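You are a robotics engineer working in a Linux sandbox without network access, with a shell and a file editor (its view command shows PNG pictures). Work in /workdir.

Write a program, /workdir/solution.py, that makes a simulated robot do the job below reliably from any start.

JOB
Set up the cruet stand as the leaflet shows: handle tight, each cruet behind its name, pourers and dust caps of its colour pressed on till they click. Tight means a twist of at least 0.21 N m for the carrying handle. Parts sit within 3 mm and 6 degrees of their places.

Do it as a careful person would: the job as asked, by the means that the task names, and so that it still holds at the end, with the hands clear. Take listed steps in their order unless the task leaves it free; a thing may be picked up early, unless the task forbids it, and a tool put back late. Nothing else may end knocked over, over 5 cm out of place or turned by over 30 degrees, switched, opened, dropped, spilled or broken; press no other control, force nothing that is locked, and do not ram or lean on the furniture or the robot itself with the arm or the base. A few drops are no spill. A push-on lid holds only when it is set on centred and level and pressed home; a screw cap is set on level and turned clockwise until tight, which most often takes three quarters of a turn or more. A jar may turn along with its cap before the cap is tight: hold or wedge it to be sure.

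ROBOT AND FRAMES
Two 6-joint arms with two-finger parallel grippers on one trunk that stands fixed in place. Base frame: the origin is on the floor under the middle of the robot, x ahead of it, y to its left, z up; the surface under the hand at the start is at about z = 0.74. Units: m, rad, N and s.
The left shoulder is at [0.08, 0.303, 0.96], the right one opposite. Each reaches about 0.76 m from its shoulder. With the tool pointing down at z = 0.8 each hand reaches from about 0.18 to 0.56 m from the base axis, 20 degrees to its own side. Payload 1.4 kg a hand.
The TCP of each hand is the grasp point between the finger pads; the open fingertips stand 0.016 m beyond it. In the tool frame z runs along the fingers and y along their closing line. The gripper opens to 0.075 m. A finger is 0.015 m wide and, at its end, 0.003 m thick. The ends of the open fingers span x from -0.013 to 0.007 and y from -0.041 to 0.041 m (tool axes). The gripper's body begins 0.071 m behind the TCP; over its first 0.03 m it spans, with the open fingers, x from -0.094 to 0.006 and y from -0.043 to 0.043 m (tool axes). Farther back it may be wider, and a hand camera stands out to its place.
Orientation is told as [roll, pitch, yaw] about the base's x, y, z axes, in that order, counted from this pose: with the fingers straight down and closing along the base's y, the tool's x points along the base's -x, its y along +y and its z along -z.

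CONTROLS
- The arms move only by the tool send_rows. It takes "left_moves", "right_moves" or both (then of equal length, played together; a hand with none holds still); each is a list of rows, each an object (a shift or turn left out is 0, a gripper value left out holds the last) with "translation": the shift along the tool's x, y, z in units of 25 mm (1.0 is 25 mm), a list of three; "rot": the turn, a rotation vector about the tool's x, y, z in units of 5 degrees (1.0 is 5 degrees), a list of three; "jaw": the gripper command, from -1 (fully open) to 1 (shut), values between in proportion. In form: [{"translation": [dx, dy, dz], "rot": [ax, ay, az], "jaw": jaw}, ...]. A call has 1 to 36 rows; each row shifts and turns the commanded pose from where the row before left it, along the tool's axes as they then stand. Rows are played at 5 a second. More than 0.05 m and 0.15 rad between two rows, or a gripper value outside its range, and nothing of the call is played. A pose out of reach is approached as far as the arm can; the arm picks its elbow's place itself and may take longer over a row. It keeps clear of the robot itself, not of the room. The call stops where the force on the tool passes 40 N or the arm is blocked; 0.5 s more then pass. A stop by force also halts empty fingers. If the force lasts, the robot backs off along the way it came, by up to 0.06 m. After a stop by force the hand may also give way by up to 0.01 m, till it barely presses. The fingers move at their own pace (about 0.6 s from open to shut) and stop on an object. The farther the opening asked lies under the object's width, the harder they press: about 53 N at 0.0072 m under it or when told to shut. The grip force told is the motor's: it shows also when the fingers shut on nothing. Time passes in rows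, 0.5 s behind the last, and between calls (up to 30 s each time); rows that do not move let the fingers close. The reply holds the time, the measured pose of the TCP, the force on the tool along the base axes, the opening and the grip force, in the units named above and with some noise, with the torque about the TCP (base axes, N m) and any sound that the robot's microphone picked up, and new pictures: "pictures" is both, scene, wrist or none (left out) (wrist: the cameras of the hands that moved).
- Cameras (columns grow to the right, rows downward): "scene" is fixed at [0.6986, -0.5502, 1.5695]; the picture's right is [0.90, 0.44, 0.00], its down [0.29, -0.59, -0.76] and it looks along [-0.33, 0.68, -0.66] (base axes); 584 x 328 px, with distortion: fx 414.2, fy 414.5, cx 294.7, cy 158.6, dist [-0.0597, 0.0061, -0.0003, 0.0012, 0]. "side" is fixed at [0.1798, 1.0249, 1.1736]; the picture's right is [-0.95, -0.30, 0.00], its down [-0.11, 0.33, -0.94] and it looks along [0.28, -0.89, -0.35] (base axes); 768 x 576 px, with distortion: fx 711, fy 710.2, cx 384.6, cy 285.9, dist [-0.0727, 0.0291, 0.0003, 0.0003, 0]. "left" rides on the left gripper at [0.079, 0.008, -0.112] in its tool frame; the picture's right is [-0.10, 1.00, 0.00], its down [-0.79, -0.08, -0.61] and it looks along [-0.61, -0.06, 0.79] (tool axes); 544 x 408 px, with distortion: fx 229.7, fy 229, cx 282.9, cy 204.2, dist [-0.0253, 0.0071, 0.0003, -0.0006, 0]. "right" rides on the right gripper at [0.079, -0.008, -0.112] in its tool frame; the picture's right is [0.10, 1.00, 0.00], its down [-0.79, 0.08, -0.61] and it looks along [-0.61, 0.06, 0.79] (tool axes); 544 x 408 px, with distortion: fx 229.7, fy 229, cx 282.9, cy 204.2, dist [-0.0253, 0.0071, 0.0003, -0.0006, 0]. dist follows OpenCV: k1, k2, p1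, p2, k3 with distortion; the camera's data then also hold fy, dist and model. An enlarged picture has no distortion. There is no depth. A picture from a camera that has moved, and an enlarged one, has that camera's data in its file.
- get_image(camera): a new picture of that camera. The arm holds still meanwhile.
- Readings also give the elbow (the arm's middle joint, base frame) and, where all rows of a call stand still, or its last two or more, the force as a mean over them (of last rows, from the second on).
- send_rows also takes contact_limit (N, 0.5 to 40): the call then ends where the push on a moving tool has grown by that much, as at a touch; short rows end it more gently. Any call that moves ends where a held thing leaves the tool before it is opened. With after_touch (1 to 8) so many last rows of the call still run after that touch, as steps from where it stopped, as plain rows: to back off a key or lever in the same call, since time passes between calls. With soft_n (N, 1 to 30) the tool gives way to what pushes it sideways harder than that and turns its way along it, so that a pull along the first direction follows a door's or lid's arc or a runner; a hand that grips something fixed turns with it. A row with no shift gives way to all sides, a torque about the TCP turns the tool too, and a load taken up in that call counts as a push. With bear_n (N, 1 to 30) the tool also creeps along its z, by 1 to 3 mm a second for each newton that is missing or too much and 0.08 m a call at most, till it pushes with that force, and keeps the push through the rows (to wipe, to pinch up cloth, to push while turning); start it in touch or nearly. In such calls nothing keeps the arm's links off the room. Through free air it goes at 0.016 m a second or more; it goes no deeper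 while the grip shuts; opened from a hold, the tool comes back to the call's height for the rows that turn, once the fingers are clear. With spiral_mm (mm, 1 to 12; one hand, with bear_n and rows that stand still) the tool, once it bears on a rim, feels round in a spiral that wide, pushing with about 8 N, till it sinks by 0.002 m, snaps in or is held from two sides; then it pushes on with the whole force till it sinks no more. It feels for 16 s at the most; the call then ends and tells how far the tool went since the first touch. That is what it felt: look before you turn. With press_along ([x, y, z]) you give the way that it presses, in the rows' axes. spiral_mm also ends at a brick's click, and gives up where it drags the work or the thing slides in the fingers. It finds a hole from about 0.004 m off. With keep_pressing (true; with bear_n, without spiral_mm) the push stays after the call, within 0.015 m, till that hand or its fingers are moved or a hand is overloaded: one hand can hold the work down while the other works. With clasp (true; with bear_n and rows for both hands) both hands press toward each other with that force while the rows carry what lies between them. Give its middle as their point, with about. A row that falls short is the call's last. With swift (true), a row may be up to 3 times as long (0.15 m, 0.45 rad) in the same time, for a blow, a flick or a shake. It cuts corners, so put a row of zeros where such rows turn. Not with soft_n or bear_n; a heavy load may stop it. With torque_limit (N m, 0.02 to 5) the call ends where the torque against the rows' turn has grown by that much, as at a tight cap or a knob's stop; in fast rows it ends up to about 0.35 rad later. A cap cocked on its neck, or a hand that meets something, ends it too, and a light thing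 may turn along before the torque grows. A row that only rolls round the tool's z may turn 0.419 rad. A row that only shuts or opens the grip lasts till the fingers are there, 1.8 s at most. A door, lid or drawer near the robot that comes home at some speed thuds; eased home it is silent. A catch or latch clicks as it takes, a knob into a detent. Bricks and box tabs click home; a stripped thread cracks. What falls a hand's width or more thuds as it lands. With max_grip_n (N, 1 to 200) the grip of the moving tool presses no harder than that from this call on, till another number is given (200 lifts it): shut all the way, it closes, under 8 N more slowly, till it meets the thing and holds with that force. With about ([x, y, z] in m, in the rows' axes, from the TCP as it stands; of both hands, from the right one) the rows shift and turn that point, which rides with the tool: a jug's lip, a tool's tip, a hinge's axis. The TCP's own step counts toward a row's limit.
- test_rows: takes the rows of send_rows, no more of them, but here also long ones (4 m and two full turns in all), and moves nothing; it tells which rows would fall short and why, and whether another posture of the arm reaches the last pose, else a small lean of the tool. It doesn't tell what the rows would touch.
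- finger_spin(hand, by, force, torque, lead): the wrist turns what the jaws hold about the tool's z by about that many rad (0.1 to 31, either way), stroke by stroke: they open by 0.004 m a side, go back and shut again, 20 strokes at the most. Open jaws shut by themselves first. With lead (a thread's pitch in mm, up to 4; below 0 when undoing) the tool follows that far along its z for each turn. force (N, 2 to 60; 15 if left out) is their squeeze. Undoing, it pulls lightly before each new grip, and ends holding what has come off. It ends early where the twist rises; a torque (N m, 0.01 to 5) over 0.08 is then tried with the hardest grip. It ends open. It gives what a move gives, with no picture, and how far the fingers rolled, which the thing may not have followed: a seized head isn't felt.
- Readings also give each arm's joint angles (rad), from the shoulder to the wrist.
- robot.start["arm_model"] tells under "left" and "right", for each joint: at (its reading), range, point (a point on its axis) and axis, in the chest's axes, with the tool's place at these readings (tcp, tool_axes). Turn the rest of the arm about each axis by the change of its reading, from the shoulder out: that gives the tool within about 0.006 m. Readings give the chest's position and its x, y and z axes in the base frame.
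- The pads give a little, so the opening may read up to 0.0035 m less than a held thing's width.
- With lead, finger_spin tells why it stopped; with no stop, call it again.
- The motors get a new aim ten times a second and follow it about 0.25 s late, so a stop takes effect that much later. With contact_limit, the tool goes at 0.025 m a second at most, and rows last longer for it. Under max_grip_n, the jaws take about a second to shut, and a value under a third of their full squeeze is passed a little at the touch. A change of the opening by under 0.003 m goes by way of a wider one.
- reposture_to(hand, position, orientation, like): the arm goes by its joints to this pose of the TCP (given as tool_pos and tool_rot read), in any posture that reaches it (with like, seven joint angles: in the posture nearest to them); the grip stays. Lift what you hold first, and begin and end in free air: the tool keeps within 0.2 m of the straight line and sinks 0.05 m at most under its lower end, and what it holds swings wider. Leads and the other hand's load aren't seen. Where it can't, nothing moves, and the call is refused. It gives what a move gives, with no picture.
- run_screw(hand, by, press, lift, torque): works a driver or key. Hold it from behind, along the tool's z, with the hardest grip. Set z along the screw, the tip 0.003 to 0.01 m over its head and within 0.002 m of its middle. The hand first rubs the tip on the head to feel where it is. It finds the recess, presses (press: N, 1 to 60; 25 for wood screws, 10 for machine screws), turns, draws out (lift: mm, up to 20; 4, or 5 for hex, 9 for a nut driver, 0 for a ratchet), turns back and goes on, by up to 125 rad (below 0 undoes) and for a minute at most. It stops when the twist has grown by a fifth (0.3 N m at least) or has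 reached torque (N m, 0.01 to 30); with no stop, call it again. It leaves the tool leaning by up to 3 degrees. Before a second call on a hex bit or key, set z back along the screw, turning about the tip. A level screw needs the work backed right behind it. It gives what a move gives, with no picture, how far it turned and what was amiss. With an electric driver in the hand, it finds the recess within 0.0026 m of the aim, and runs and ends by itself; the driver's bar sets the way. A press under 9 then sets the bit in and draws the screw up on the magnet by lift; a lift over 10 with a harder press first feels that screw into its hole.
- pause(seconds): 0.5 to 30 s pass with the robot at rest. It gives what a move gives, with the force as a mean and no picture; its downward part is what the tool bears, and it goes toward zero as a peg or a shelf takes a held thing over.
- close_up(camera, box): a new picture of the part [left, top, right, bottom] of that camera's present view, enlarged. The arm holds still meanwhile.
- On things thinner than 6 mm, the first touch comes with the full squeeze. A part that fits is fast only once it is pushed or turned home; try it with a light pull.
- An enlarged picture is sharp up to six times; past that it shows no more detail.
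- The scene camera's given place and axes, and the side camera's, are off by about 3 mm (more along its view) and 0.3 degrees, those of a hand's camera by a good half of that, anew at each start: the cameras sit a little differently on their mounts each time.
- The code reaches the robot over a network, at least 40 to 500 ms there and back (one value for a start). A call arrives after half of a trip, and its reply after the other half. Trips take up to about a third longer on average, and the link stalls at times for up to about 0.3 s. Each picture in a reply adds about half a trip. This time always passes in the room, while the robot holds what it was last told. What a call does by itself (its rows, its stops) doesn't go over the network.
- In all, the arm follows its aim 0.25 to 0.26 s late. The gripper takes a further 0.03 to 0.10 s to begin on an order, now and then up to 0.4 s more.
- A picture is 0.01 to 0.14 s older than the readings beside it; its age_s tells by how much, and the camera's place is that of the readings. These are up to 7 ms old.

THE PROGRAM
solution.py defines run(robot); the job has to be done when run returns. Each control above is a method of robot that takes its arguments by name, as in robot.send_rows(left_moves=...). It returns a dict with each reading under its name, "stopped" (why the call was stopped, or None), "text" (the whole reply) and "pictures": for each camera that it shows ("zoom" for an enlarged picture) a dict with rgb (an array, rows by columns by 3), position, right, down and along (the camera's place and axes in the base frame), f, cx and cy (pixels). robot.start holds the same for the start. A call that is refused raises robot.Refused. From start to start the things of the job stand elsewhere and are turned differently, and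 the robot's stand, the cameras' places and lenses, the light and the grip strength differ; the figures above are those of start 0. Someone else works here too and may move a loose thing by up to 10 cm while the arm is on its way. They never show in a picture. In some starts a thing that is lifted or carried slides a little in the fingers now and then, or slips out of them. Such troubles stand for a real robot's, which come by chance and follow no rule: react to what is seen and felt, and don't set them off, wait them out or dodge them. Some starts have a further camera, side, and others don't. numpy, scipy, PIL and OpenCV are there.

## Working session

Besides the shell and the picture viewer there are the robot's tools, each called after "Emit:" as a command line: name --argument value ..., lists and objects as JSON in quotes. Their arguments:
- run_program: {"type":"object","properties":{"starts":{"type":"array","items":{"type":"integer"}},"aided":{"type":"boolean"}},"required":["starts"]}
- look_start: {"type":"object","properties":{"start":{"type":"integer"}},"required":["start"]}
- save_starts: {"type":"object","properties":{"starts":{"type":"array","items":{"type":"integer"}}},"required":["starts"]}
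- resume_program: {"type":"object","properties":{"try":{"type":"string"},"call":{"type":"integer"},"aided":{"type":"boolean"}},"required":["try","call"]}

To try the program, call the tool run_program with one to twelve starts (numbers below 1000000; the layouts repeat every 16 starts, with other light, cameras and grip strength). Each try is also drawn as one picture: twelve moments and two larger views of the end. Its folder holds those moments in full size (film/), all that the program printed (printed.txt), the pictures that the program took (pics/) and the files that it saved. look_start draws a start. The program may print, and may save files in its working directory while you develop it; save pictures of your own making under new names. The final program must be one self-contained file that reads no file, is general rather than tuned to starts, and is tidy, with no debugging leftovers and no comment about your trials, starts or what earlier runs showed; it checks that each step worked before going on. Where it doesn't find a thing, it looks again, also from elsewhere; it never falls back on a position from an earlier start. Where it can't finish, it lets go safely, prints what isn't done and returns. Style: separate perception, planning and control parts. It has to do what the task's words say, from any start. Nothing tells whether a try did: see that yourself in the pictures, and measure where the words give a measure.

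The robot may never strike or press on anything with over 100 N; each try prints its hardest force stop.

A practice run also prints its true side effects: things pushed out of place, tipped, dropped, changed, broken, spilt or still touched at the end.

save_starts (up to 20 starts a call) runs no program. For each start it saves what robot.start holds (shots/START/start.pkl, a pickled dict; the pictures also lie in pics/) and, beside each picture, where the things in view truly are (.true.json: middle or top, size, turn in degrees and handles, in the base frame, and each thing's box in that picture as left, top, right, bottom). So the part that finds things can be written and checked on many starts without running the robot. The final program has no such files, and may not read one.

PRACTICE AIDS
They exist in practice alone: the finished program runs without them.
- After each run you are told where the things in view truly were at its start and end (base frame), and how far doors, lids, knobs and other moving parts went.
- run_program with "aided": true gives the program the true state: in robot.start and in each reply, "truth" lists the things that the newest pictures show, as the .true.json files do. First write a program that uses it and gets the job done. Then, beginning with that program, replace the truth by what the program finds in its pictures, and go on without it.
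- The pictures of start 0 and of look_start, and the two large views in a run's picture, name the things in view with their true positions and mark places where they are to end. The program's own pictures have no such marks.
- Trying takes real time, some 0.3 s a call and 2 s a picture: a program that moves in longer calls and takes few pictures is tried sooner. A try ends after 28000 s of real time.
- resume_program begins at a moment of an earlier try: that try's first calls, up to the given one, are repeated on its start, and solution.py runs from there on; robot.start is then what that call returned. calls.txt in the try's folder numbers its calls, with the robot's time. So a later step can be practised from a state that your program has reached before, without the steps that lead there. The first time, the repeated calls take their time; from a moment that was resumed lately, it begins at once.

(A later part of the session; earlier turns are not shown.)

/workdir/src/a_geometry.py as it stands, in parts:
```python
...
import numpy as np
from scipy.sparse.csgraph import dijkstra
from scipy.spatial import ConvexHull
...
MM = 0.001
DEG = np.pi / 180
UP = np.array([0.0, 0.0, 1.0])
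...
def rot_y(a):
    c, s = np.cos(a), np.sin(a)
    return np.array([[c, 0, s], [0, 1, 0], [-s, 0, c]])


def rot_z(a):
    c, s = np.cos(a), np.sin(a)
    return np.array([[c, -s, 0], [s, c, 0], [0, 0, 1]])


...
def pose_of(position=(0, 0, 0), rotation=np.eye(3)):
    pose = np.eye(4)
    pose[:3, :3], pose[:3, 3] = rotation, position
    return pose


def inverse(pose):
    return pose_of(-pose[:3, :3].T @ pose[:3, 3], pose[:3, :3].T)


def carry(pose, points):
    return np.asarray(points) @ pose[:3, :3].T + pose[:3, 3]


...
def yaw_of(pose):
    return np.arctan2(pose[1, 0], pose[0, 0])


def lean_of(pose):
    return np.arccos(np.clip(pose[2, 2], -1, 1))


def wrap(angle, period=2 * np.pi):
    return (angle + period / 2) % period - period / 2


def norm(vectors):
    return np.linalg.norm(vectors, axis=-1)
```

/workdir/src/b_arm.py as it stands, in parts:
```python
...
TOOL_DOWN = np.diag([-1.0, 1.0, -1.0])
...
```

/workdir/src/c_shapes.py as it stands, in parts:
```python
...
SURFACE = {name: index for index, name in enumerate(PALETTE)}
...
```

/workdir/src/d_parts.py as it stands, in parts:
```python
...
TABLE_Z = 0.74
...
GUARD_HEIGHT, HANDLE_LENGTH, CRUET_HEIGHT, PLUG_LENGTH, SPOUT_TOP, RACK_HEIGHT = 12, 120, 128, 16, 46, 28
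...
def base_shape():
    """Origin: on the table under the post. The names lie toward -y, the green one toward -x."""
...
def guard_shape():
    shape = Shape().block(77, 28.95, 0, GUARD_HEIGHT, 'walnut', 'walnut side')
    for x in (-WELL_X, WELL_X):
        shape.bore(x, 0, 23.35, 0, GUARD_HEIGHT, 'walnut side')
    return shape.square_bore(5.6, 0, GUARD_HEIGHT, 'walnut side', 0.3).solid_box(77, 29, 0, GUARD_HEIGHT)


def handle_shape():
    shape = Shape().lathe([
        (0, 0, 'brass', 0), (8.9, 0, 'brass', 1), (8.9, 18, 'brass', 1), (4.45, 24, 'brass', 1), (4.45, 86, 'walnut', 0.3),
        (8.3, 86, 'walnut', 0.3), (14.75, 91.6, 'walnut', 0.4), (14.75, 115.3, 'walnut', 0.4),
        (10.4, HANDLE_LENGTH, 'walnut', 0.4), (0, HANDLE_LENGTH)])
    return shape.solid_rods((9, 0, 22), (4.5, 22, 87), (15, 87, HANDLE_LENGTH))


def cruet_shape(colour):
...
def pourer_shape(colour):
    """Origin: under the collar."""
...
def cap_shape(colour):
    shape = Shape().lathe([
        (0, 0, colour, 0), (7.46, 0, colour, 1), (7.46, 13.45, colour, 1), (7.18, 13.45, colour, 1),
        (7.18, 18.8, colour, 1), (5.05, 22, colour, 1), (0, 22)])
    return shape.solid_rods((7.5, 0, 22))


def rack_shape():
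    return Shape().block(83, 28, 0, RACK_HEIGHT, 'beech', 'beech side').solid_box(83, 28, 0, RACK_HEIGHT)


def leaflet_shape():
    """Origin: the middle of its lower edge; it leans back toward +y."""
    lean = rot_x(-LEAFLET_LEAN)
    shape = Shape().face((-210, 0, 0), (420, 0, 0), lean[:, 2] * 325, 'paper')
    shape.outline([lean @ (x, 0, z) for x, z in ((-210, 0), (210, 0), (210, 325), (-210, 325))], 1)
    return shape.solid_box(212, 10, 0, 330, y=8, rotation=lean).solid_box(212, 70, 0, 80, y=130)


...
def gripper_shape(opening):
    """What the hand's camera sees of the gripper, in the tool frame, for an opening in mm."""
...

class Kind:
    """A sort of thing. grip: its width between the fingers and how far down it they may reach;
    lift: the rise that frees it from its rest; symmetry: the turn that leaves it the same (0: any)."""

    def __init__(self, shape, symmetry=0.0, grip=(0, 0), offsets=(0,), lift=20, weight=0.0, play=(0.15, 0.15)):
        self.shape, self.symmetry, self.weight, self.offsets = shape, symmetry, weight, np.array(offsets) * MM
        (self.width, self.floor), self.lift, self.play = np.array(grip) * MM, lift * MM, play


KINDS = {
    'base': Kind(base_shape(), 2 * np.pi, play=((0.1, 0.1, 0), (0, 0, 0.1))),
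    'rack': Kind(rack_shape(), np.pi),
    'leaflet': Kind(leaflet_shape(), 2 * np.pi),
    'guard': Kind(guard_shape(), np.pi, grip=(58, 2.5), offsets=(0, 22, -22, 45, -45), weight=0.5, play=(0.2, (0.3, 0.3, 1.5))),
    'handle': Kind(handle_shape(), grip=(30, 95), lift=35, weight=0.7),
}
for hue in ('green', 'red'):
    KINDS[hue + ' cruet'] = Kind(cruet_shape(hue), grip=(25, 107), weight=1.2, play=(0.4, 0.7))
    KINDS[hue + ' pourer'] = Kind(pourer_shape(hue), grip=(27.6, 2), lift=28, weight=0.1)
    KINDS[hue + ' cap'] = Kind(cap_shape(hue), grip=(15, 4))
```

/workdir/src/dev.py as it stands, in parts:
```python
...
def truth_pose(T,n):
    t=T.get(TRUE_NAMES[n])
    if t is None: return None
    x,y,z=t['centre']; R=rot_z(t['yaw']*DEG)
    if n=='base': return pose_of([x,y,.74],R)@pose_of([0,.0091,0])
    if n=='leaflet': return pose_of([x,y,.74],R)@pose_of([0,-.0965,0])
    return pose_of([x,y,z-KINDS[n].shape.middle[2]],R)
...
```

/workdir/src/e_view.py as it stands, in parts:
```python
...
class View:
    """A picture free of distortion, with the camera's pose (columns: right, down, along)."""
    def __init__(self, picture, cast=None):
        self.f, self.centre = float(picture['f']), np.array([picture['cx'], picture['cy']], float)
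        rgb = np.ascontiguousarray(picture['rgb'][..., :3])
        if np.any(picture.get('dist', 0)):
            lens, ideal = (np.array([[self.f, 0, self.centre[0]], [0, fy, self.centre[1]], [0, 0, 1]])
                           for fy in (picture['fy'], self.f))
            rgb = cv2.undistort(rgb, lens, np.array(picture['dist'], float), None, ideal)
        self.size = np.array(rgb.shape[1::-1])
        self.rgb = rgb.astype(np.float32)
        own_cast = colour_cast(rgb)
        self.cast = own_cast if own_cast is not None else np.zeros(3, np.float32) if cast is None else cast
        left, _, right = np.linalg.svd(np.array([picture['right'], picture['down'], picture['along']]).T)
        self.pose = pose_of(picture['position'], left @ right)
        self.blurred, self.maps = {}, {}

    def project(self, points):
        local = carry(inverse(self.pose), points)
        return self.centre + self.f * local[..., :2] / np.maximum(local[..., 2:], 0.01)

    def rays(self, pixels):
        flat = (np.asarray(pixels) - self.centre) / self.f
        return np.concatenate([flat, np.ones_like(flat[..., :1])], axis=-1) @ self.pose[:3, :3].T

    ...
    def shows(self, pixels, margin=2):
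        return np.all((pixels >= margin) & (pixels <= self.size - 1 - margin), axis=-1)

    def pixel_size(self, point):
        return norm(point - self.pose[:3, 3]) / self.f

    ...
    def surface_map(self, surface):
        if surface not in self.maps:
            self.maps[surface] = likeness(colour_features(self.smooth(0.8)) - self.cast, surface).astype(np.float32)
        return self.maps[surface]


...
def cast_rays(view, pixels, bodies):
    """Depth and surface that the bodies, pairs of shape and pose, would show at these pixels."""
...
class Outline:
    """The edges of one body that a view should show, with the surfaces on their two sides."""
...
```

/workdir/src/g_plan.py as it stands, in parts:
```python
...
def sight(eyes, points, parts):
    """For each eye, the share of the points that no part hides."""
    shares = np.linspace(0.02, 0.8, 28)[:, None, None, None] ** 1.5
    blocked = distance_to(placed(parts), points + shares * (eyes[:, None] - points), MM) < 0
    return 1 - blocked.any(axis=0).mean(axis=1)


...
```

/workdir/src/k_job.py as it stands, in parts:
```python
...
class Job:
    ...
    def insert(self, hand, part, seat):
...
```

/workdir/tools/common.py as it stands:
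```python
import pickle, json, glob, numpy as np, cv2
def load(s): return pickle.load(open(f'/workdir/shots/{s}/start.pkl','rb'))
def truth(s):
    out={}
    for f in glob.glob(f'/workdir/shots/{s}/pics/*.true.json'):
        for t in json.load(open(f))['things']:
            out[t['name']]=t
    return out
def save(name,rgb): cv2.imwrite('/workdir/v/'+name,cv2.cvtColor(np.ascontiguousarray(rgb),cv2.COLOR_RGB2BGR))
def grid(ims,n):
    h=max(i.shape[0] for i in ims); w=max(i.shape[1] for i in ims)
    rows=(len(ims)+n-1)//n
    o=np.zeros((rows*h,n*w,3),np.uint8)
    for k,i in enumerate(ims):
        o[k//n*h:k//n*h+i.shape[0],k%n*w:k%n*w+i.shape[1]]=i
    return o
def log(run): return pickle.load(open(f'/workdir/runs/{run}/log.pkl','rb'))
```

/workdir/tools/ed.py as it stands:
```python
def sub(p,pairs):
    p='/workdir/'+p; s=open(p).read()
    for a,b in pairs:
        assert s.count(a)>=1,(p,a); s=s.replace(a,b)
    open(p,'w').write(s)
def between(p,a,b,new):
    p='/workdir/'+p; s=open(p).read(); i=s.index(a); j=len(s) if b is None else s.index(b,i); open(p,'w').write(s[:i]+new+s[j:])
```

```bash
cd /workdir && ls runs; grep -v "fit" runs/009_start3/dbg.txt | grep -v "turn \|fine \|opened\|closed\|seen \[" | cut -c1-190 | head -70; python - <<'E'
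import sys; sys.path.insert(0,'tools')
from common import *
ims=[load(s)['pictures']['scene']['rgb'] for s in range(16)]
save('scenes.png',grid([cv2.resize(i,(480,270)) for i in ims],4))
for s in range(16):
    st=load(s); print(s,{k:(v['rgb'].shape[:2],round(v['f'])) for k,v in st['pictures'].items()}, np.round(st['pictures']['scene']['position'],2))
E
```

```text
002_start0
003_start2
004_start2
004_start6
004_start9
005_start5
006_start2
006_start5
007_start2
007_start6
008_start2
008_start6
009_start3
009_start6
[14] ===== guard left tilt 0.30
[41] before h 27.9 [-0.48  0.13  0.   -2.02 -4.47  0.69] [1.6, -1.4, -1.5]  TRUE (array([ 1.05, -1.95, 28.  ]), 0, 84.0)
[42] entered h 22.5 [-0.67  0.21  0.   -4.64 -8.83  0.71] [2.1, -0.3, 0.9]  TRUE (array([ 1.05, -1.95, 22.  ]), 1, 84.0)
[43] swayed h 17.7 [  2.32  -1.62   0.   -11.46 -20.22   0.59] [-4.4, 2.9, -0.3]  TRUE (array([-1.95,  0.05, 18.  ]), 1, 84.0)
[44] down h 2.0 [ 0.62 -0.59  0.    0.38  4.76 -0.48] [5.5, -1.8, 0.7]  TRUE (array([0.05, 0.05, 2.  ]), 0, 84.0)
[45] bed h -0.1 [ 1.32 -1.19  0.   -3.09  1.76 -0.08] [2.8, -1.9, 2.3]  TRUE (array([ 0.05,  0.05, -0.  ]), 0, 84.0)
[46] seen h 0.2 [ 0.51  0.12  0.   -0.56  2.84 -0.18] [2.8, -1.9, 2.3]  TRUE (array([ 0.05,  0.05, -0.  ]), 0, 84.0)
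[51] released guard [-0.17  0.14  0.36] lean 0.1 TRUE (array([ 0.05,  0.05, -0.  ]), 0, 84.0)
[51] ===== handle right tilt 0.75
[77] before h 9.5 [-0.14  0.51  0.    1.5   0.01 -0.25] [-0.7, -0.5, -1.5]  TRUE (array([2.05, 1.05, 9.  ]), 1, 55.0)
[78] entered h 7.5 [-2.17 -0.67  0.    0.32  2.07 -0.28] [-3.5, -1.1, -0.3]  TRUE (array([3.05, 3.05, 7.  ]), 1, 55.0)
[79] swayed h 7.7 [-2.06 -0.49  0.    1.28  1.7  -1.49] [2.0, 0.5, 1.8]  TRUE (array([3.05, 3.05, 7.  ]), 1, 55.0)
[80] swayed h 6.8 [-0.47 -1.08  0.   -1.31 -2.38 -4.96] [-1.7, -0.4, 0.3]  TRUE (array([2.05, 4.05, 7.  ]), 0, 55.0)
[81] swayed h 4.7 [ -8.82  -5.04   0.   -10.43  22.49 -13.32] [-3.1, 0.1, -2.2]  TRUE (array([9.05, 7.05, 4.  ]), 1, 56.0)
[87] before h 9.7 [-0.15  0.04  0.    9.06 -8.12 -3.78] [1.4, -0.1, 0.6]  TRUE (array([2.05, 2.05, 9.  ]), 1, 55.0)
[88] entered h 6.9 [ -0.03   0.12   0.    12.52 -14.28  -3.22] [-1.0, -0.1, 0.7]  TRUE (array([2.05, 3.05, 6.  ]), 2, 55.0)
[89] swayed h 2.7 [  1.36   1.82   0.    18.96 -19.83  -1.83] [1.9, 1.2, 0.3]  TRUE (array([1.05, 2.05, 2.  ]), 2, 55.0)
[90] down h 0.8 [ 3.21  1.13  0.    4.21 -5.49 -2.25] [7.0, 3.1, 1.8]  TRUE (array([ 0.03, -0.11,  0.  ]), 0, 55.0)
[91] bed h -0.3 [ 4.01  2.18  0.    6.11 -6.8  -2.55] [3.8, 1.7, 3.5]  TRUE (array([ 0.03, -0.11,  0.  ]), 0, 55.0)
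[92] seen h 0.3 [ 0.62  0.84  0.    0.78  0.79 -3.59] [3.8, 1.7, 3.5]  TRUE (array([ 0.03, -0.11,  0.  ]), 0, 55.0)
[234] released handle [-0.3   0.5  -3.33] lean 0.5 TRUE (array([ 0.03,  0.89, -4.  ]), 0, 27.0)
[234] ===== green cruet left tilt 0.90
[266] before h 73.8 [ 0.2   2.63 -0.   -8.38  0.66  3.56] [2.3, -2.1, 0.7]  TRUE (array([ 0.76, -1.46, 73.  ]), 1, -107.0)
[267] entered h 65.5 [ -1.08   3.87   0.   -12.76  -3.07   3.93] [0.5, 0.0, 0.2]  TRUE (array([ 1.76, -3.46, 65.  ]), 1, -107.0)
[268] swayed h 60.6 [  3.37   2.3   -0.   -18.16 -19.76   6.48] [0.6, 0.2, -0.4]  TRUE (array([-2.24, -2.46, 60.  ]), 2, -107.0)
[269] down h 1.3 [-0.02  1.63  0.    0.01  6.47  3.38] [1.9, -6.0, 0.3]  TRUE (array([-0.24, -1.46, -0.  ]), 0, -107.0)
[270] bed h 0.2 [0.56 1.83 0.   2.51 5.67 3.06] [-0.3, 3.0, 0.0]  TRUE (array([-0.24, -0.46, -0.  ]), 0, -107.0)
[271] seen h 1.6 [ 0.52  1.05  0.    0.69  5.1  -2.92] [-0.3, 3.0, 0.0]  TRUE (array([-0.24, -0.46, -0.  ]), 0, -107.0)
[272] bed h 0.6 [ 0.79  0.85  0.    2.29  6.15 -4.28] [-1.1, 3.6, 0.4]  TRUE (array([-0.24,  0.54, -0.  ]), 0, -106.0)
[273] seen h 1.8 [ 1.22 -0.02  0.    0.38  5.06 -6.56] [-1.1, 3.6, 0.4]  TRUE (array([-0.24,  0.54, -0.  ]), 0, -106.0)
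[274] bed h 1.2 [  0.99   0.68   0.     4.58   7.13 -13.14] [-0.1, 1.7, -0.1]  TRUE (array([-0.24,  0.54, -0.  ]), 0, -106.0)
[275] bed h 1.4 [  0.99   0.74   0.     7.74   9.86 -13.01] [-0.6, 1.7, 0.7]  TRUE (array([-0.24,  0.54, -0.  ]), 1, -106.0)
[276] bed h 1.6 [  0.37   0.5    0.     6.99  12.74 -14.05] [1.2, -1.7, 0.4]  TRUE (array([-1.24,  1.54, -0.  ]), 1, -106.0)
[281] released green cruet [-0.42  0.01  1.45] lean 0.5 TRUE (array([ 0.76,  0.54, -0.  ]), 0, -106.0)
[281] ===== red cruet left tilt 0.60
[306] before h 68.6 [ 0.39 -0.29  0.   -2.39 -0.88 -1.28] [-2.5, 0.0, -1.1]  TRUE (array([ 0.3 , -0.76, 69.  ]), 0, -138.0)
[307] entered h 59.7 [  0.74  -0.48   0.    -7.24 -14.33  -1.37] [-5.1, 1.9, -1.6]  TRUE (array([ 1.3 , -1.76, 60.  ]), 1, -138.0)
[308] down h 3.6 [-0.6  -0.56  0.   -1.94  0.26 -1.22] [2.3, 0.1, 1.6]  TRUE (array([ 0.3 , -0.76,  4.  ]), 0, -138.0)
[309] bed h 1.2 [ 1.31 -2.09  0.   -6.79 -4.66  1.19] [-0.2, 1.1, -0.5]  TRUE (array([-0.7 ,  0.24,  1.  ]), 1, -138.0)
[310] seen h 1.8 [ 0.73  0.66  0.   -0.28 -4.04  2.47] [-0.2, 1.1, -0.5]  TRUE (array([-0.7 ,  0.24,  1.  ]), 1, -138.0)
[311] bed h 0.2 [-0.54 -0.69  0.   -5.54 -0.48  3.04] [2.4, -0.4, 1.5]  TRUE (array([ 1.3 ,  0.24, -0.  ]), 1, -138.0)
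[312] seen h 0.7 [-1.04  0.78  0.   -1.04 -0.89  3.42] [2.4, -0.4, 1.5]  TRUE (array([ 1.3 ,  0.24, -0.  ]), 1, -138.0)
[317] released red cruet [-0.77 -0.72  1.04] lean 0.8 TRUE (array([ 0.3 ,  0.24, -0.  ]), 0, -138.0)
0 {'scene': ((328, 584), 414), 'right': ((408, 544), 230), 'left': ((408, 544), 230), 'side': ((576, 768), 711)} [ 0.7  -0.55  1.57]
1 {'scene': ((328, 584), 421), 'right': ((408, 544), 230), 'left': ((408, 544), 230), 'side': ((576, 768), 711)} [0.69 0.68 1.47]
2 {'scene': ((328, 584), 412), 'right': ((408, 544), 230), 'left': ((408, 544), 230), 'side': ((576, 768), 711)} [ 0.66 -0.32  1.56]
3 {'scene': ((328, 584), 357), 'right': ((408, 544), 230), 'left': ((408, 544), 230), 'side': ((576, 768), 711)} [0.7  0.61 1.38]
4 {'scene': ((328, 584), 428), 'right': ((408, 544), 230), 'left': ((408, 544), 230), 'side': ((576, 768), 628)} [-0.03 -1.16  1.17]
5 {'scene': ((328, 584), 354), 'right': ((408, 544), 230), 'left': ((408, 544), 230), 'side': ((576, 768), 711)} [0.17 0.69 1.39]
6 {'scene': ((328, 584), 375), 'right': ((408, 544), 230), 'left': ((408, 544), 230), 'side': ((576, 768), 685)} [ 0.54 -0.39  1.54]
7 {'scene': ((328, 584), 428), 'right': ((408, 544), 230), 'left': ((408, 544), 230), 'side': ((576, 768), 711)} [ 0.47 -0.83  1.67]
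8 {'scene': ((328, 584), 426), 'right': ((408, 544), 230), 'left': ((408, 544), 230), 'side': ((576, 768), 711)} [0.05 0.78 1.38]
9 {'scene': ((328, 584), 382), 'right': ((408, 544), 230), 'left': ((408, 544), 230), 'side': ((576, 768), 711)} [0.22 0.77 1.41]
10 {'scene': ((328, 584), 425), 'right': ((408, 544), 230), 'left': ((408, 544), 230), 'side': ((576, 768), 711)} [0.16 0.77 1.38]
11 {'scene': ((328, 584), 383), 'right': ((408, 544), 230), 'left': ((408, 544), 230), 'side': ((576, 768), 711)} [0.61 0.77 1.37]
12 {'scene': ((328, 584), 428), 'right': ((408, 544), 230), 'left': ((408, 544), 230), 'side': ((576, 768), 711)} [ 0.66 -0.6   1.55]
13 {'scene': ((328, 584), 419), 'right': ((408, 544), 230), 'left': ((408, 544), 230), 'side': ((576, 768), 688)} [ 0.58 -0.52  1.64]
14 {'scene': ((328, 584), 417), 'right': ((408, 544), 230), 'left': ((408, 544), 230), 'side': ((576, 768), 711)} [0.56 0.79 1.42]
15 {'scene': ((328, 584), 374), 'right': ((408, 544), 230), 'left': ((408, 544), 230), 'side': ((576, 768), 711)} [0.21 0.66 1.38]
```

View /workdir/v/scenes.png

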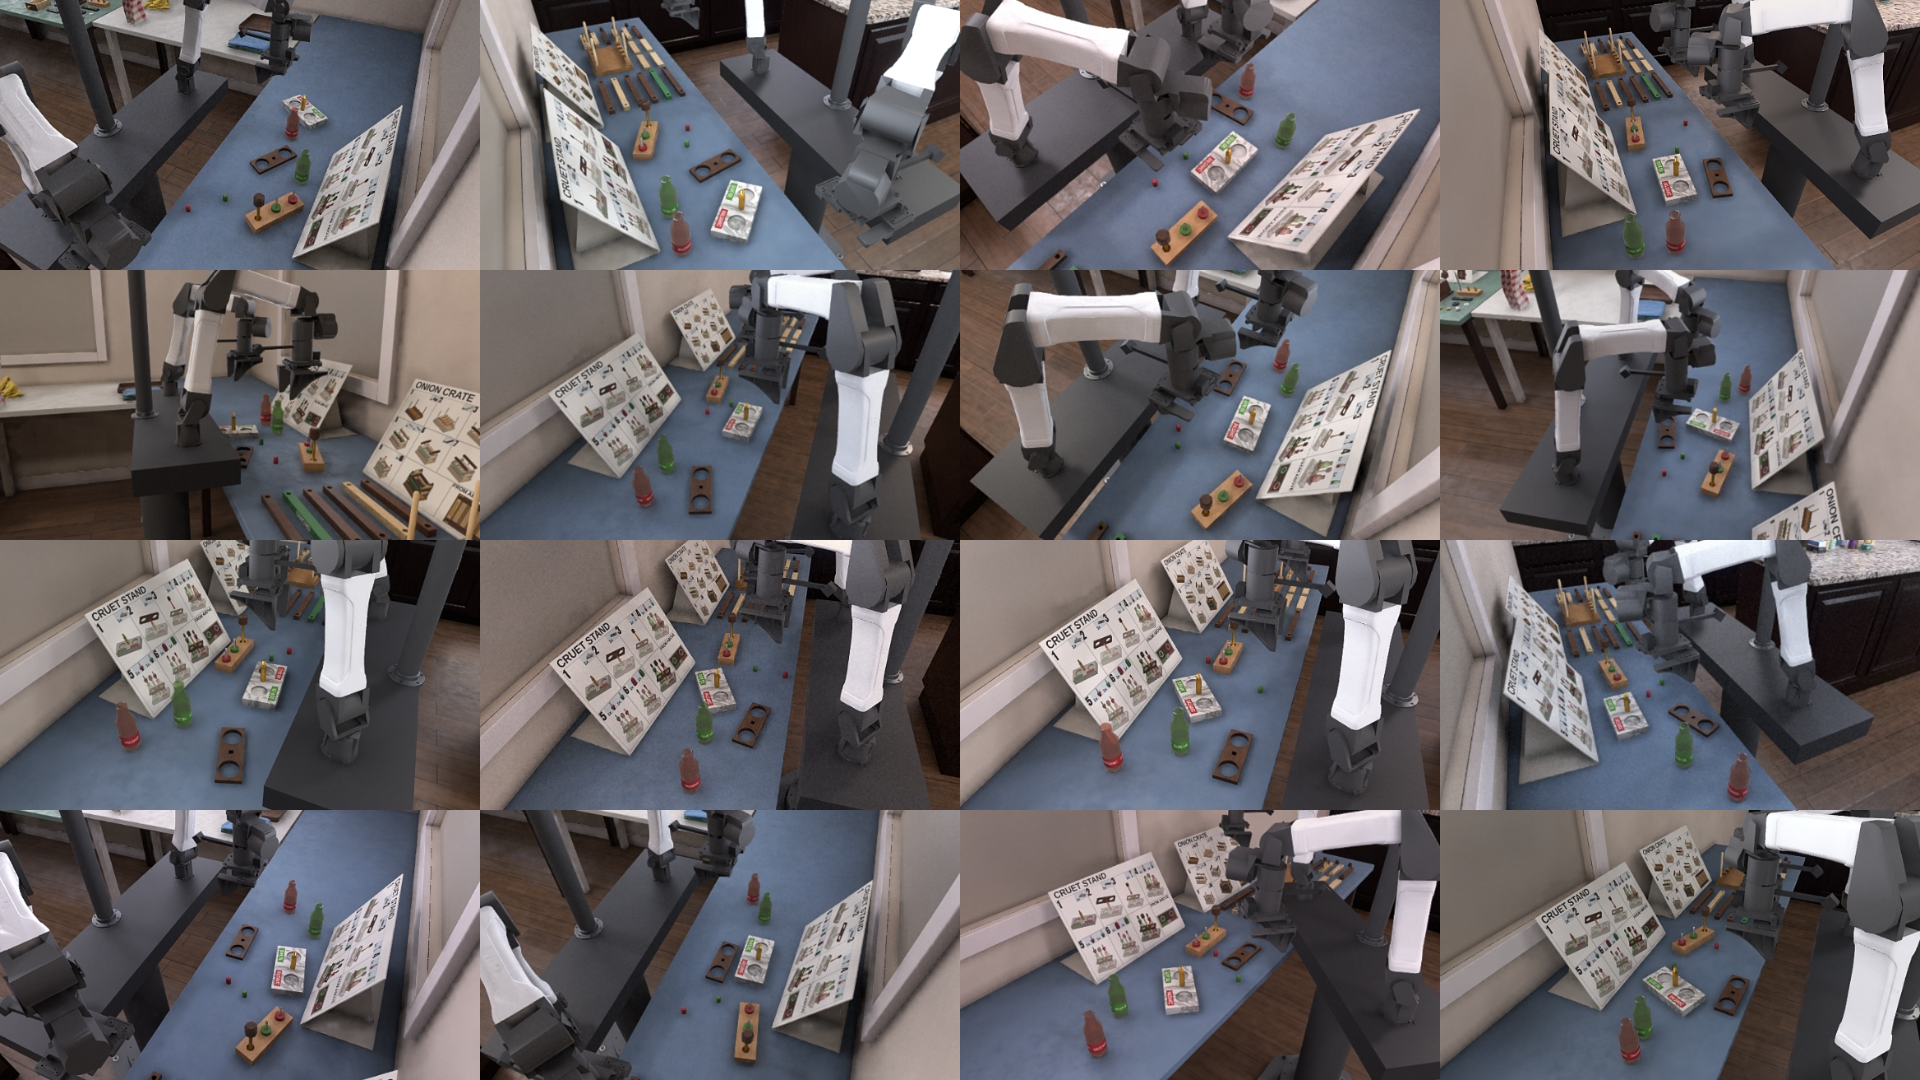

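```bash
cd /workdir && python - <<'E'
import sys; sys.path.insert(0,'tools')
from common import *
ims=[]
for s in (0,1,3,4,5,7,11,14):
    st=load(s)['pictures']; ims+= [st['left']['rgb'],st['right']['rgb']]
save('hands.png',grid([cv2.resize(i,(476,357)) for i in ims],4))
for s in range(16):
    T=truth(s); print(s,' '.join(f"{n}:{t['centre'][0]:.2f},{t['centre'][1]:.2f},{t['yaw']:.0f}" for n,t in T.items() if n in('marble base','leaflet','peg block','oil cruet','vinegar cruet','walnut guard')))
print(sorted({n for s in range(16) for n in truth(s)}))
E
```

```text
0 marble base:0.46,0.50,145 walnut guard:0.45,0.21,-122 oil cruet:0.56,0.17,-105 vinegar cruet:0.46,0.35,-157
1 marble base:0.40,0.17,47 walnut guard:0.38,-0.02,-168 oil cruet:0.56,0.09,-79 vinegar cruet:0.57,0.21,-50
2 marble base:0.40,0.06,-90 walnut guard:0.28,0.22,-173 oil cruet:0.48,0.23,-35 vinegar cruet:0.29,0.30,173 peg block:0.45,-0.15,-93 leaflet:0.64,0.12,-93
3 marble base:0.49,0.04,84 walnut guard:0.37,0.07,75 oil cruet:0.66,0.21,160 vinegar cruet:0.57,0.24,-116 peg block:0.54,-0.22,-101 leaflet:0.72,-0.10,-92
4 marble base:0.27,0.06,169 walnut guard:0.24,-0.16,65 oil cruet:0.44,0.04,-7 vinegar cruet:0.43,0.16,-85 peg block:0.44,-0.24,-109 leaflet:0.61,0.14,-87
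5 marble base:0.41,-0.07,91 walnut guard:0.42,0.24,-66 oil cruet:0.54,0.21,168 vinegar cruet:0.54,0.33,160 peg block:0.57,-0.23,-80
6 marble base:0.41,0.12,-84 walnut guard:0.28,0.26,-86 oil cruet:0.46,0.30,-49 vinegar cruet:0.40,0.39,-53 peg block:0.45,-0.13,-108 leaflet:0.62,0.13,-90
7 marble base:0.44,0.07,-18 walnut guard:0.28,0.02,99 oil cruet:0.47,0.23,-123 vinegar cruet:0.55,0.29,109 peg block:0.48,-0.14,-105 leaflet:0.68,0.04,-88
8 marble base:0.30,0.05,-82 walnut guard:0.29,0.31,-69 oil cruet:0.44,0.26,-167 vinegar cruet:0.51,0.38,-122 peg block:0.44,-0.06,-91 leaflet:0.60,0.07,-93
9 marble base:0.44,0.07,120 walnut guard:0.30,0.18,80 oil cruet:0.41,0.26,-18 vinegar cruet:0.40,0.40,-148 peg block:0.45,-0.15,-85 leaflet:0.66,0.15,-95
10 marble base:0.46,0.06,131 walnut guard:0.30,0.22,-89 oil cruet:0.42,0.25,-30 vinegar cruet:0.55,0.35,78
11 marble base:0.47,0.05,91 walnut guard:0.28,0.14,-67 oil cruet:0.38,0.28,-112 vinegar cruet:0.30,0.41,-133 peg block:0.45,-0.19,-86 leaflet:0.66,-0.02,-93
12 marble base:0.52,0.11,-78 walnut guard:0.34,0.17,-89 oil cruet:0.55,0.30,148 vinegar cruet:0.43,0.39,119
13 marble base:0.46,0.14,-88 walnut guard:0.36,0.10,-92 oil cruet:0.44,0.32,25 vinegar cruet:0.37,0.41,-179
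14 marble base:0.54,0.03,92 walnut guard:0.32,-0.12,-135 oil cruet:0.71,0.10,-151 vinegar cruet:0.75,0.23,-21 leaflet:0.33,-0.64,-135
15 marble base:0.51,0.07,159 walnut guard:0.35,0.01,-91 oil cruet:0.51,0.24,-61 vinegar cruet:0.50,0.31,-94 peg block:0.56,-0.19,-110
['carrying handle', 'floor board', 'green dust cap', 'green name slat', 'green pourer', 'leaflet', 'long dark slat', 'long pale slat', 'marble base', 'oil cruet', 'peg block', 'red dust cap', 'red pourer', 'vinegar cruet', 'walnut guard']
```

View /workdir/v/hands.png

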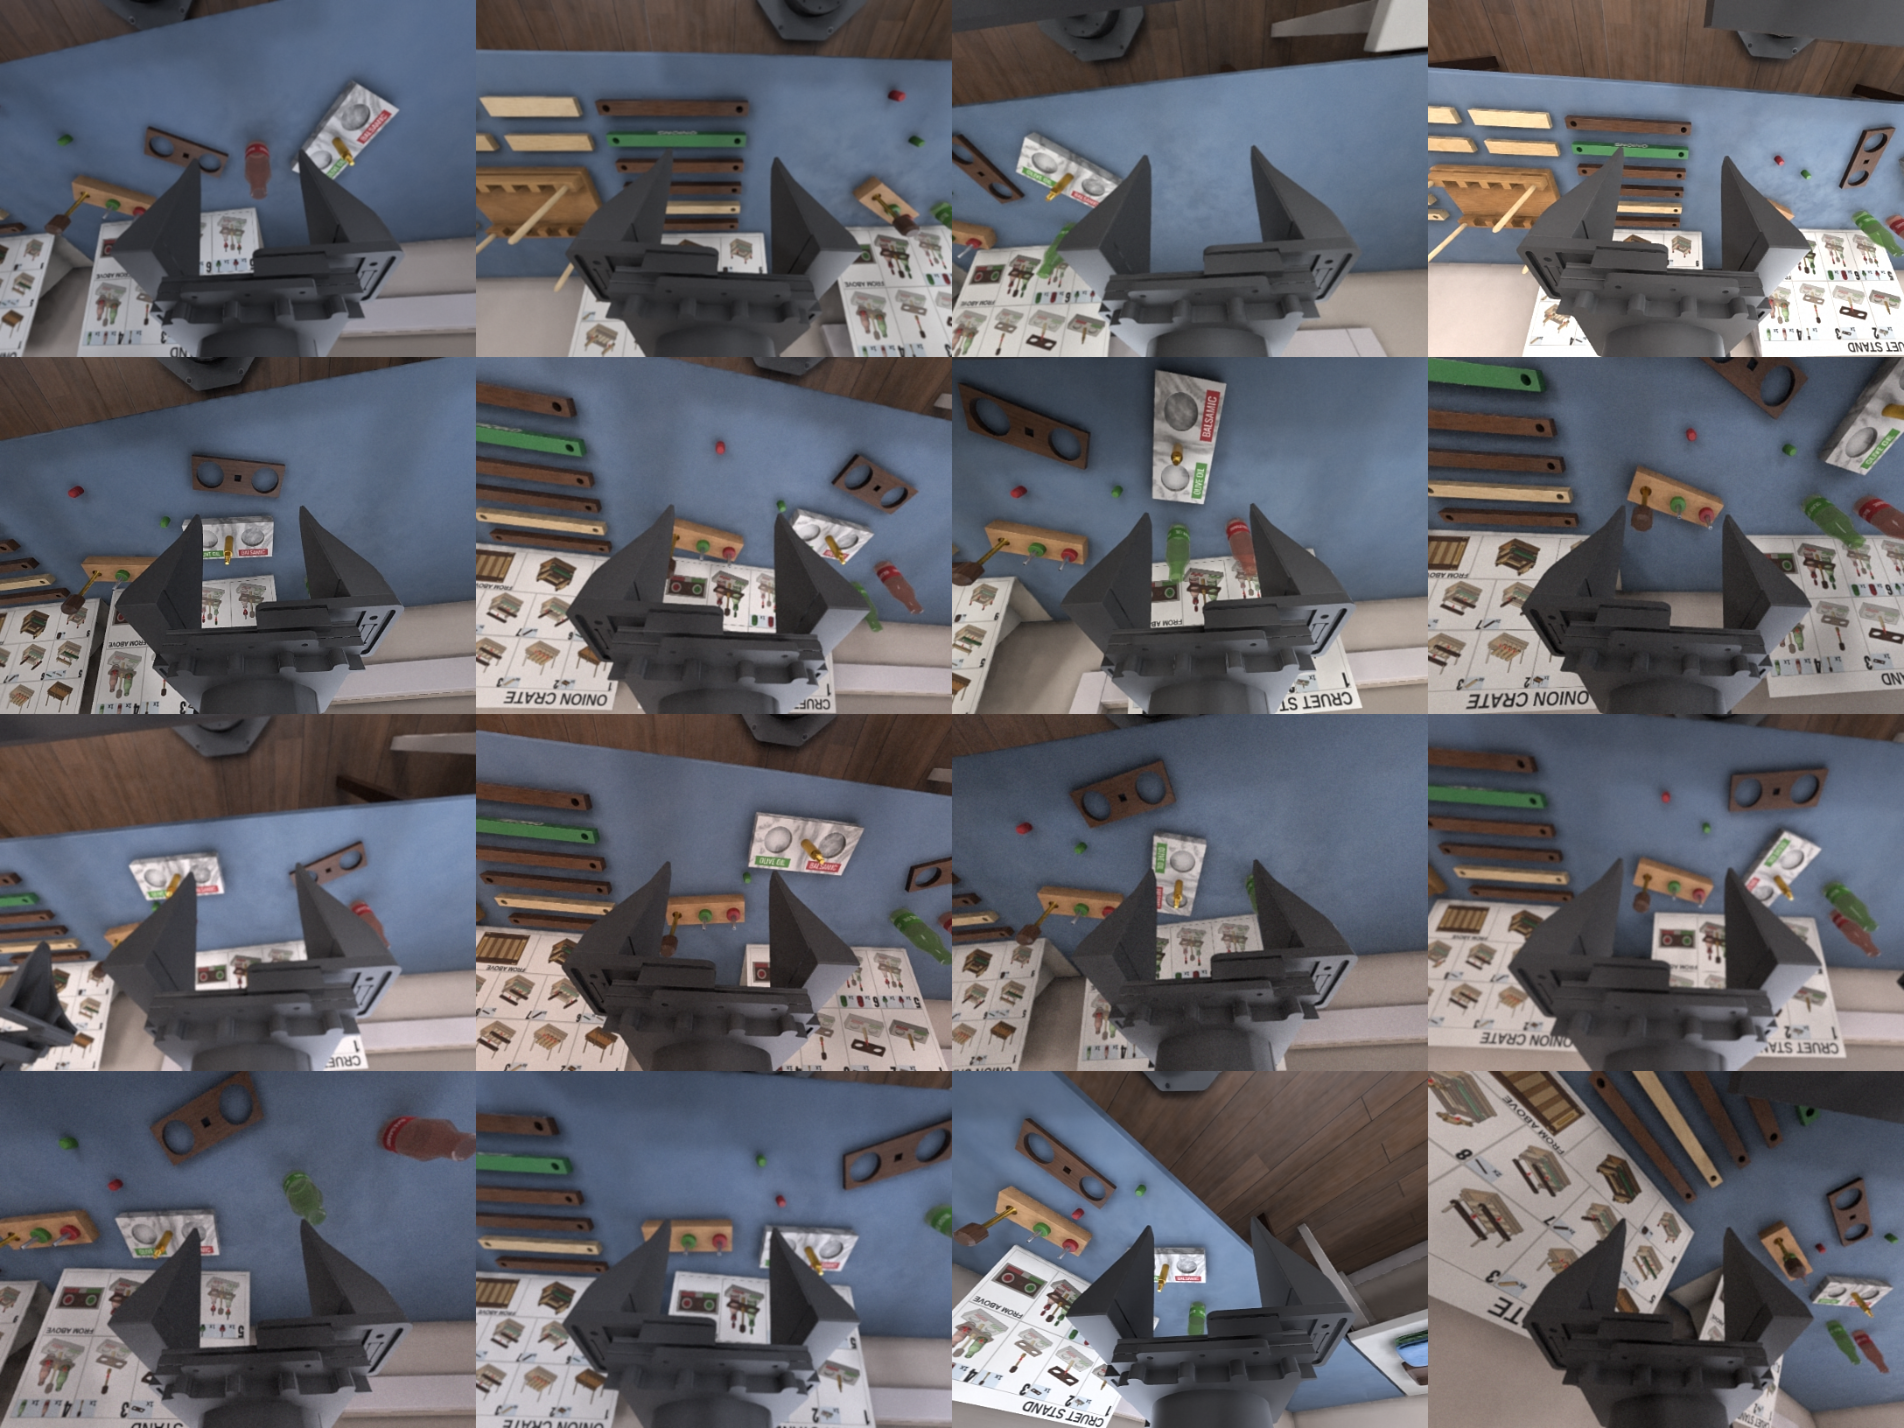

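```bash
cd /workdir && git init -q 2>/dev/null; cp -r src /tmp/src_backup_1; mv src/g_plan.py src/h_plan.py.tmp; mv src/h_hand.py src/i_hand.py; mv src/i_world.py src/j_world.py; mv src/h_plan.py.tmp src/h_plan.py; rm -rf .git
cat > src/g_search.py <<'E'


# ======================================================================================
# Perception: searching wide views for a thing
# ======================================================================================

SEARCH_AREA = np.array([[0.08, -0.75], [0.92, 0.75]])


def template(view, bodies):
    """Points that the bodies would show and points just beside them, with surfaces and signed weights."""
    corners = view.project(np.vstack([carry(pose, shape.skin) for shape, pose in bodies]))
    low, high = np.clip([corners.min(axis=0), corners.max(axis=0)], -view.size, 2 * view.size)
    step = max(np.sqrt(np.prod(high - low) / 600), 0.8)
    gap = max(1.5, 2 / step)
    pixels = np.stack(np.meshgrid(*(np.arange(a - 2 * gap * step, b + 2 * gap * step, step) for a, b in zip(low, high))), axis=-1)
    depth, surface = cast_rays(view, pixels, bodies)
    if np.isinf(depth).all():
        return np.zeros((0, 3)), np.zeros(0, int), np.zeros(0)
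    distance, nearest = distance_transform_edt(np.isinf(depth), return_indices=True)
    depth, surface = depth[tuple(nearest)], surface[tuple(nearest)]
    points = view.pose[:3, 3] + view.rays(pixels) * depth[..., None]
    groups = []
    for region, count, sign in ((distance == 0, 130, 1), ((distance > 0.7 * gap) & (distance <= 2 * gap), 70, -1)):
        chosen = np.flatnonzero(region)
        chosen = chosen[np.linspace(0, len(chosen) - 1, min(count, len(chosen))).astype(int)]
        surfaces = surface.ravel()[chosen]
        weights = np.bincount(surfaces)[surfaces] ** -0.5
        groups.append((points.reshape(-1, 3)[chosen], surfaces, sign * weights / weights.sum()))
    return tuple(np.concatenate(column) for column in zip(*groups))


class Evidence:
    """What a wide view shows beyond the table and the known bodies."""

    def __init__(self, view, known):
        self.view, self.charts = view, {}
        pixels = np.stack(np.meshgrid(*(np.arange(0.5, size, 2) for size in view.size)), axis=-1)
        depth, surface = cast_rays(view, pixels, [*known, *view.blinds])
        self.depth = self.enlarged(np.minimum(depth, 9))
        self.explained = view.surface_map(SURFACE['table'])
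        for shown in np.unique(surface):
            region = self.enlarged(cv2.dilate(np.uint8(surface == shown), np.ones((3, 3))))
            self.explained = np.maximum(self.explained, region * view.surface_map(shown))

    def enlarged(self, image):
        return cv2.resize(image.astype(np.float32), tuple(self.view.size), interpolation=cv2.INTER_NEAREST)

    def chart(self, surface):
        """How much better the surface explains each pixel than what is known does."""
        if surface not in self.charts:
            self.charts[surface] = self.view.surface_map(surface) - self.explained
        return self.charts[surface]

    def lookup(self, points):
        """The points' pixels (row, column) and whether they are in plain sight."""
        local = carry(inverse(self.view.pose), points)
        pixels = self.view.centre + self.view.f * local[..., :2] / np.maximum(local[..., 2:], 0.01)
        columns, rows = np.moveaxis(np.clip(pixels + 0.5, 0, self.view.size - 1).astype(int), -1, 0)
        return rows, columns, self.view.shows(pixels) & (local[..., 2] > 0.03) & (local[..., 2] < self.depth[rows, columns] + 0.004)

    def promise(self, surface, points, size):
        """How much of the surface shows within about that size (m) of each point."""
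        blur = np.clip(size / self.view.pixel_size(points.mean(axis=0)), 1, 25)
        rows, columns, seen = self.lookup(points)
        return seen * cv2.GaussianBlur(np.maximum(self.chart(surface), 0), (0, 0), blur)[rows, columns]

    def scores(self, bodies, shifts):
        """For each shift of the bodies, from -1 (bare table) to 1: how plainly the view shows them there."""
        points, surfaces, weights = template(self.view, bodies)
        rows, columns, seen = self.lookup(points + shifts[:, None])
        values = np.zeros(seen.shape, np.float32)
        for surface in np.unique(surfaces):
            group = surfaces == surface
            values[:, group] = self.chart(surface)[rows[:, group], columns[:, group]]
        return (np.where(weights > 0, values, np.maximum(values, 0)) * seen) @ weights


def square_grid(low, high, step):
    ticks = [np.arange(a, b + 1e-9, step) for a, b in zip(low, high)]
    return np.stack(np.meshgrid(*ticks, [0.0]), axis=-1).reshape(-1, 3)


def search(evidences, kind, rest, area=SEARCH_AREA, riders=()):
    """The pose in the area that suits the views best, and its score, for a thing that rests in a given way.

    rest is its pose with its middle over the origin; riders are the shapes on it with their poses in its frame."""
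    step = max(0.12 * kind.shape.radius, 3 * MM)
    period = kind.symmetry if lean_of(rest) < 0.5 else 2 * np.pi

    def best_of(places, yaws):
        centre, found = places.mean(axis=0), []
        for yaw in yaws:
            pose = pose_of(centre, rot_z(yaw)) @ rest
            bodies = [(kind.shape, pose)] + [(shape, pose @ local) for shape, local in riders]
            scores = sum(evidence.scores(bodies, places - centre) for evidence in evidences)
            found.append((scores.max(), tuple(places[scores.argmax()]), yaw))
        return max(found)

    places = square_grid(*area, step)
    marks = places + UP * carry(rest, kind.mark)[2]
    promise = sum(evidence.promise(kind.key, marks, 2 * step) for evidence in evidences)
    places = places[promise >= max(0.02, 0.2 * promise.max())]
    cells = np.unique(np.floor(places / max(0.12, 8 * step)), axis=0, return_inverse=True)[1].ravel()
    rough = sorted(best_of(places[cells == cell], np.arange(0, period, 15 * DEG) if period else [0]) for cell in np.unique(cells))
    best = (-np.inf, (0, 0, 0), 0)
    for found in rough[-3:]:
        for share in (1 / 2, 1 / 6):
            _, place, yaw = found
            found = best_of(square_grid((-3, -3), (3, 3), 1) * share * step + place,
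                            yaw + np.arange(-2, 3) * share * 10 * DEG if period else [0])
        best = max(best, found)
    return pose_of(best[1], rot_z(best[2])) @ rest, best[0]
E
python - <<'E'
import sys; sys.path.insert(0,'tools')
from ed import *
sub('src/a_geometry.py',[("from scipy.sparse.csgraph","from scipy.ndimage import distance_transform_edt\nfrom scipy.sparse.csgraph")])
sub('src/e_view.py',[("self.blurred, self.maps = {}, {}","self.blurred, self.maps, self.blinds = {}, {}, []")])
between('src/d_parts.py',"class Kind:",None,'''class Kind:
    """A sort of thing.

    key: its most telling surface and that surface's height; symmetry: the turn that leaves it the same (0: any);
    grip: its width between the fingers and how far down it they may reach; offsets: places along it to grip;
    lift: the rise that frees it from its rest; play: how far it may shift and turn unnoticed;
    in_rack: its height when it stands in the rack; on_side: the height and slope of its axis when it lies."""

    def __init__(self, shape, key, symmetry=0.0, grip=(0, 0), offsets=(0,), lift=20, weight=0.0, play=(0.15, 0.15),
                 in_rack=None, on_side=None):
        self.shape, self.symmetry, self.weight, self.play = shape, symmetry, weight, play
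        self.key, self.mark = SURFACE[key[0]], UP * key[1] * MM
        (self.width, self.floor), self.offsets, self.lift = np.array(grip) * MM, np.array(offsets) * MM, lift * MM
        self.rests = {}
        if in_rack is not None:
            self.rests['in the rack'] = self.resting(in_rack, 0)
        if shape.low[2] > -MM:
            self.rests['standing'] = self.resting(0, 0)
        if on_side is not None:
            self.rests['lying'] = self.resting(on_side[0], (90 - on_side[1]) * DEG)

    def resting(self, height, lean):
        middle = rot_y(lean) @ self.shape.middle
        return pose_of((-middle[0], -middle[1], TABLE_Z + height * MM), rot_y(lean))


KINDS = {
    'base': Kind(base_shape(), ('marble', 24), 2 * np.pi, play=((0.1, 0.1, 0), (0, 0, 0.1))),
    'rack': Kind(rack_shape(), ('beech', RACK_HEIGHT), np.pi),
    'guard': Kind(guard_shape(), ('walnut', GUARD_HEIGHT), np.pi, grip=(58, 2.5), offsets=(0, 22, -22, 45, -45),
                  weight=0.5, play=(0.2, (0.3, 0.3, 1.5))),
    'handle': Kind(handle_shape(), ('brass', 55), grip=(30, 95), lift=35, weight=0.7, in_rack=6, on_side=(8.9, 3.7)),
}
for hue in ('green', 'red'):
    KINDS[hue + ' cruet'] = Kind(cruet_shape(hue), (hue + ' glass', 70), grip=(25, 107), weight=1.2, play=(0.4, 0.7), on_side=(22, 0))
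    KINDS[hue + ' pourer'] = Kind(pourer_shape(hue), (hue, 8), grip=(27.6, 2), lift=28, weight=0.1, in_rack=28.2, on_side=(13.9, 0))
    KINDS[hue + ' cap'] = Kind(cap_shape(hue), (hue, 11), grip=(15, 4), on_side=(7.5, 0))
KINDS['leaflet'] = KINDS['other leaflet'] = Kind(leaflet_shape(), ('paper', 130), 2 * np.pi)
''')
E
cat > tools/det0.py <<'E'
from lib import *
def draw(im,view,shape,pose,col=(255,255,0)):
    o=Outline(view,shape,pose,spacing=2)
    for p in o.pixels: cv2.circle(im,(int(p[0]*16),int(p[1]*16)),8,col,-1,cv2.LINE_AA,4)
if __name__=='__main__':
  name=sys.argv[1]; ims=[]
  for s in range(16):
    st=load(s); T=truth(s); row=[]
    for cam in sys.argv[2:]:
        v=View(st['pictures'][cam]); t0=time.time()
        if cam in('left','right'):
            R=Rotation.from_euler('xyz',st[cam+'_tool_rot']).as_matrix()@TOOL_DOWN
            v.blinds=[(gripper_shape(75.0),pose_of(st[cam+'_tool_pos'],R))]
        k=KINDS[name]; pose,sc=search([Evidence(v,[])],k,next(iter(k.rests.values())))
        tp=truth_pose(T,name)
        e='?' if tp is None else f"{norm(pose[:2,3]-tp[:2,3])*1000:4.0f}mm {wrap(yaw_of(pose)-yaw_of(tp),k.symmetry or 1e-9)/DEG:4.0f}d"
        row.append(f"{cam} {sc:.2f} {e} {time.time()-t0:.1f}s")
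        if cam==sys.argv[2]:
            im=v.rgb.astype(np.uint8); draw(im,v,k.shape,pose); ims.append(cv2.resize(im,(480,int(480*im.shape[0]/im.shape[1]))))
    print(s,' | '.join(row),flush=True)
  save('det.png',grid(ims,4))
E
cd tools && python det0.py base scene left right side
```

```text
0 scene 0.57   15mm   -0d 1.9s | left 0.59   16mm    2d 1.7s | right 0.27  397mm  -45d 1.2s | side 0.71    4mm   -0d 2.3s
1 scene 0.59    7mm   -0d 2.1s | left 0.67   11mm   -2d 1.3s | right 0.27  772mm   43d 1.1s | side 0.53    9mm    3d 3.6s
2 scene 0.62    2mm    2d 2.1s | left 0.59   22mm    0d 2.0s | right 0.61    7mm    0d 1.9s | side 0.55    0mm    3d 3.2s
3 scene 0.65    5mm    1d 2.4s | left 0.55   12mm    3d 1.6s | right 0.45   23mm   -4d 1.6s | side 0.56    1mm   -2d 3.4s
4 scene 0.30   24mm   -1d 3.9s | left 0.61   21mm   -2d 1.8s | right 0.27  683mm  -27d 2.2s | side 0.61    3mm    1d 2.8s
5 scene 0.61    8mm    1d 2.6s | left 0.58   15mm   -3d 1.7s | right 0.67   18mm   -1d 1.4s | side 0.67    5mm   -1d 2.1s
6 scene 0.62    5mm    1d 2.3s | left 0.60   20mm   -1d 2.7s | right 0.50   10mm    2d 2.2s | side 0.61    2mm    1d 3.3s
7 scene 0.54    9mm    1d 3.1s | left 0.57    5mm   -0d 2.3s | right 0.50   11mm    3d 2.3s | side 0.62    3mm   -0d 3.0s
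8 scene 0.62    3mm    0d 4.0s | left 0.61   28mm    2d 2.3s | right 0.60   13mm   -5d 2.2s | side 0.63    4mm    2d 1.8s
9 scene 0.60    9mm    2d 3.3s | left 0.62   14mm    3d 1.8s | right 0.48   33mm   -3d 1.9s | side 0.45    2mm   -3d 2.8s
10 scene 0.62   10mm   -3d 3.2s | left 0.55    9mm   -4d 1.9s | right 0.32  504mm  -49d 1.3s | side 0.60    1mm    1d 2.1s
11 scene 0.56    8mm   -1d 2.6s | left 0.63   17mm   -3d 1.9s | right 0.44   13mm    2d 1.6s | side 0.46    7mm   -1d 3.5s
12 scene 0.60    2mm   -0d 2.0s | left 0.56   25mm   -4d 1.7s | right 0.32  605mm  161d 1.4s | side 0.52    4mm   -0d 2.8s
13 scene 0.58   12mm    5d 2.1s | left 0.58    9mm   -0d 2.1s | right 0.29  655mm   96d 1.3s | side 0.58    6mm    1d 2.8s
14 scene 0.66   10mm   -0d 2.7s | left 0.36   29mm   -4d 2.0s | right 0.56   17mm   -4d 1.2s | side 0.58    4mm    1d 3.2s
15 scene 0.64    7mm    1d 2.2s | left 0.63   27mm   -4d 1.5s | right 0.28  657mm  -61d 1.0s | side 0.61    2mm    1d 2.0s
```

```bash
cd /workdir/tools && python det0.py leaflet scene left right
```

```text
Traceback (most recent call last):
  File "/workdir/tools/det0.py", line 14, in <module>
    k=KINDS[name]; pose,sc=search([Evidence(v,[])],k,next(iter(k.rests.values())))
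                                                     ~~~~^^^^^^^^^^^^^^^^^^^^^^^^
StopIteration
```

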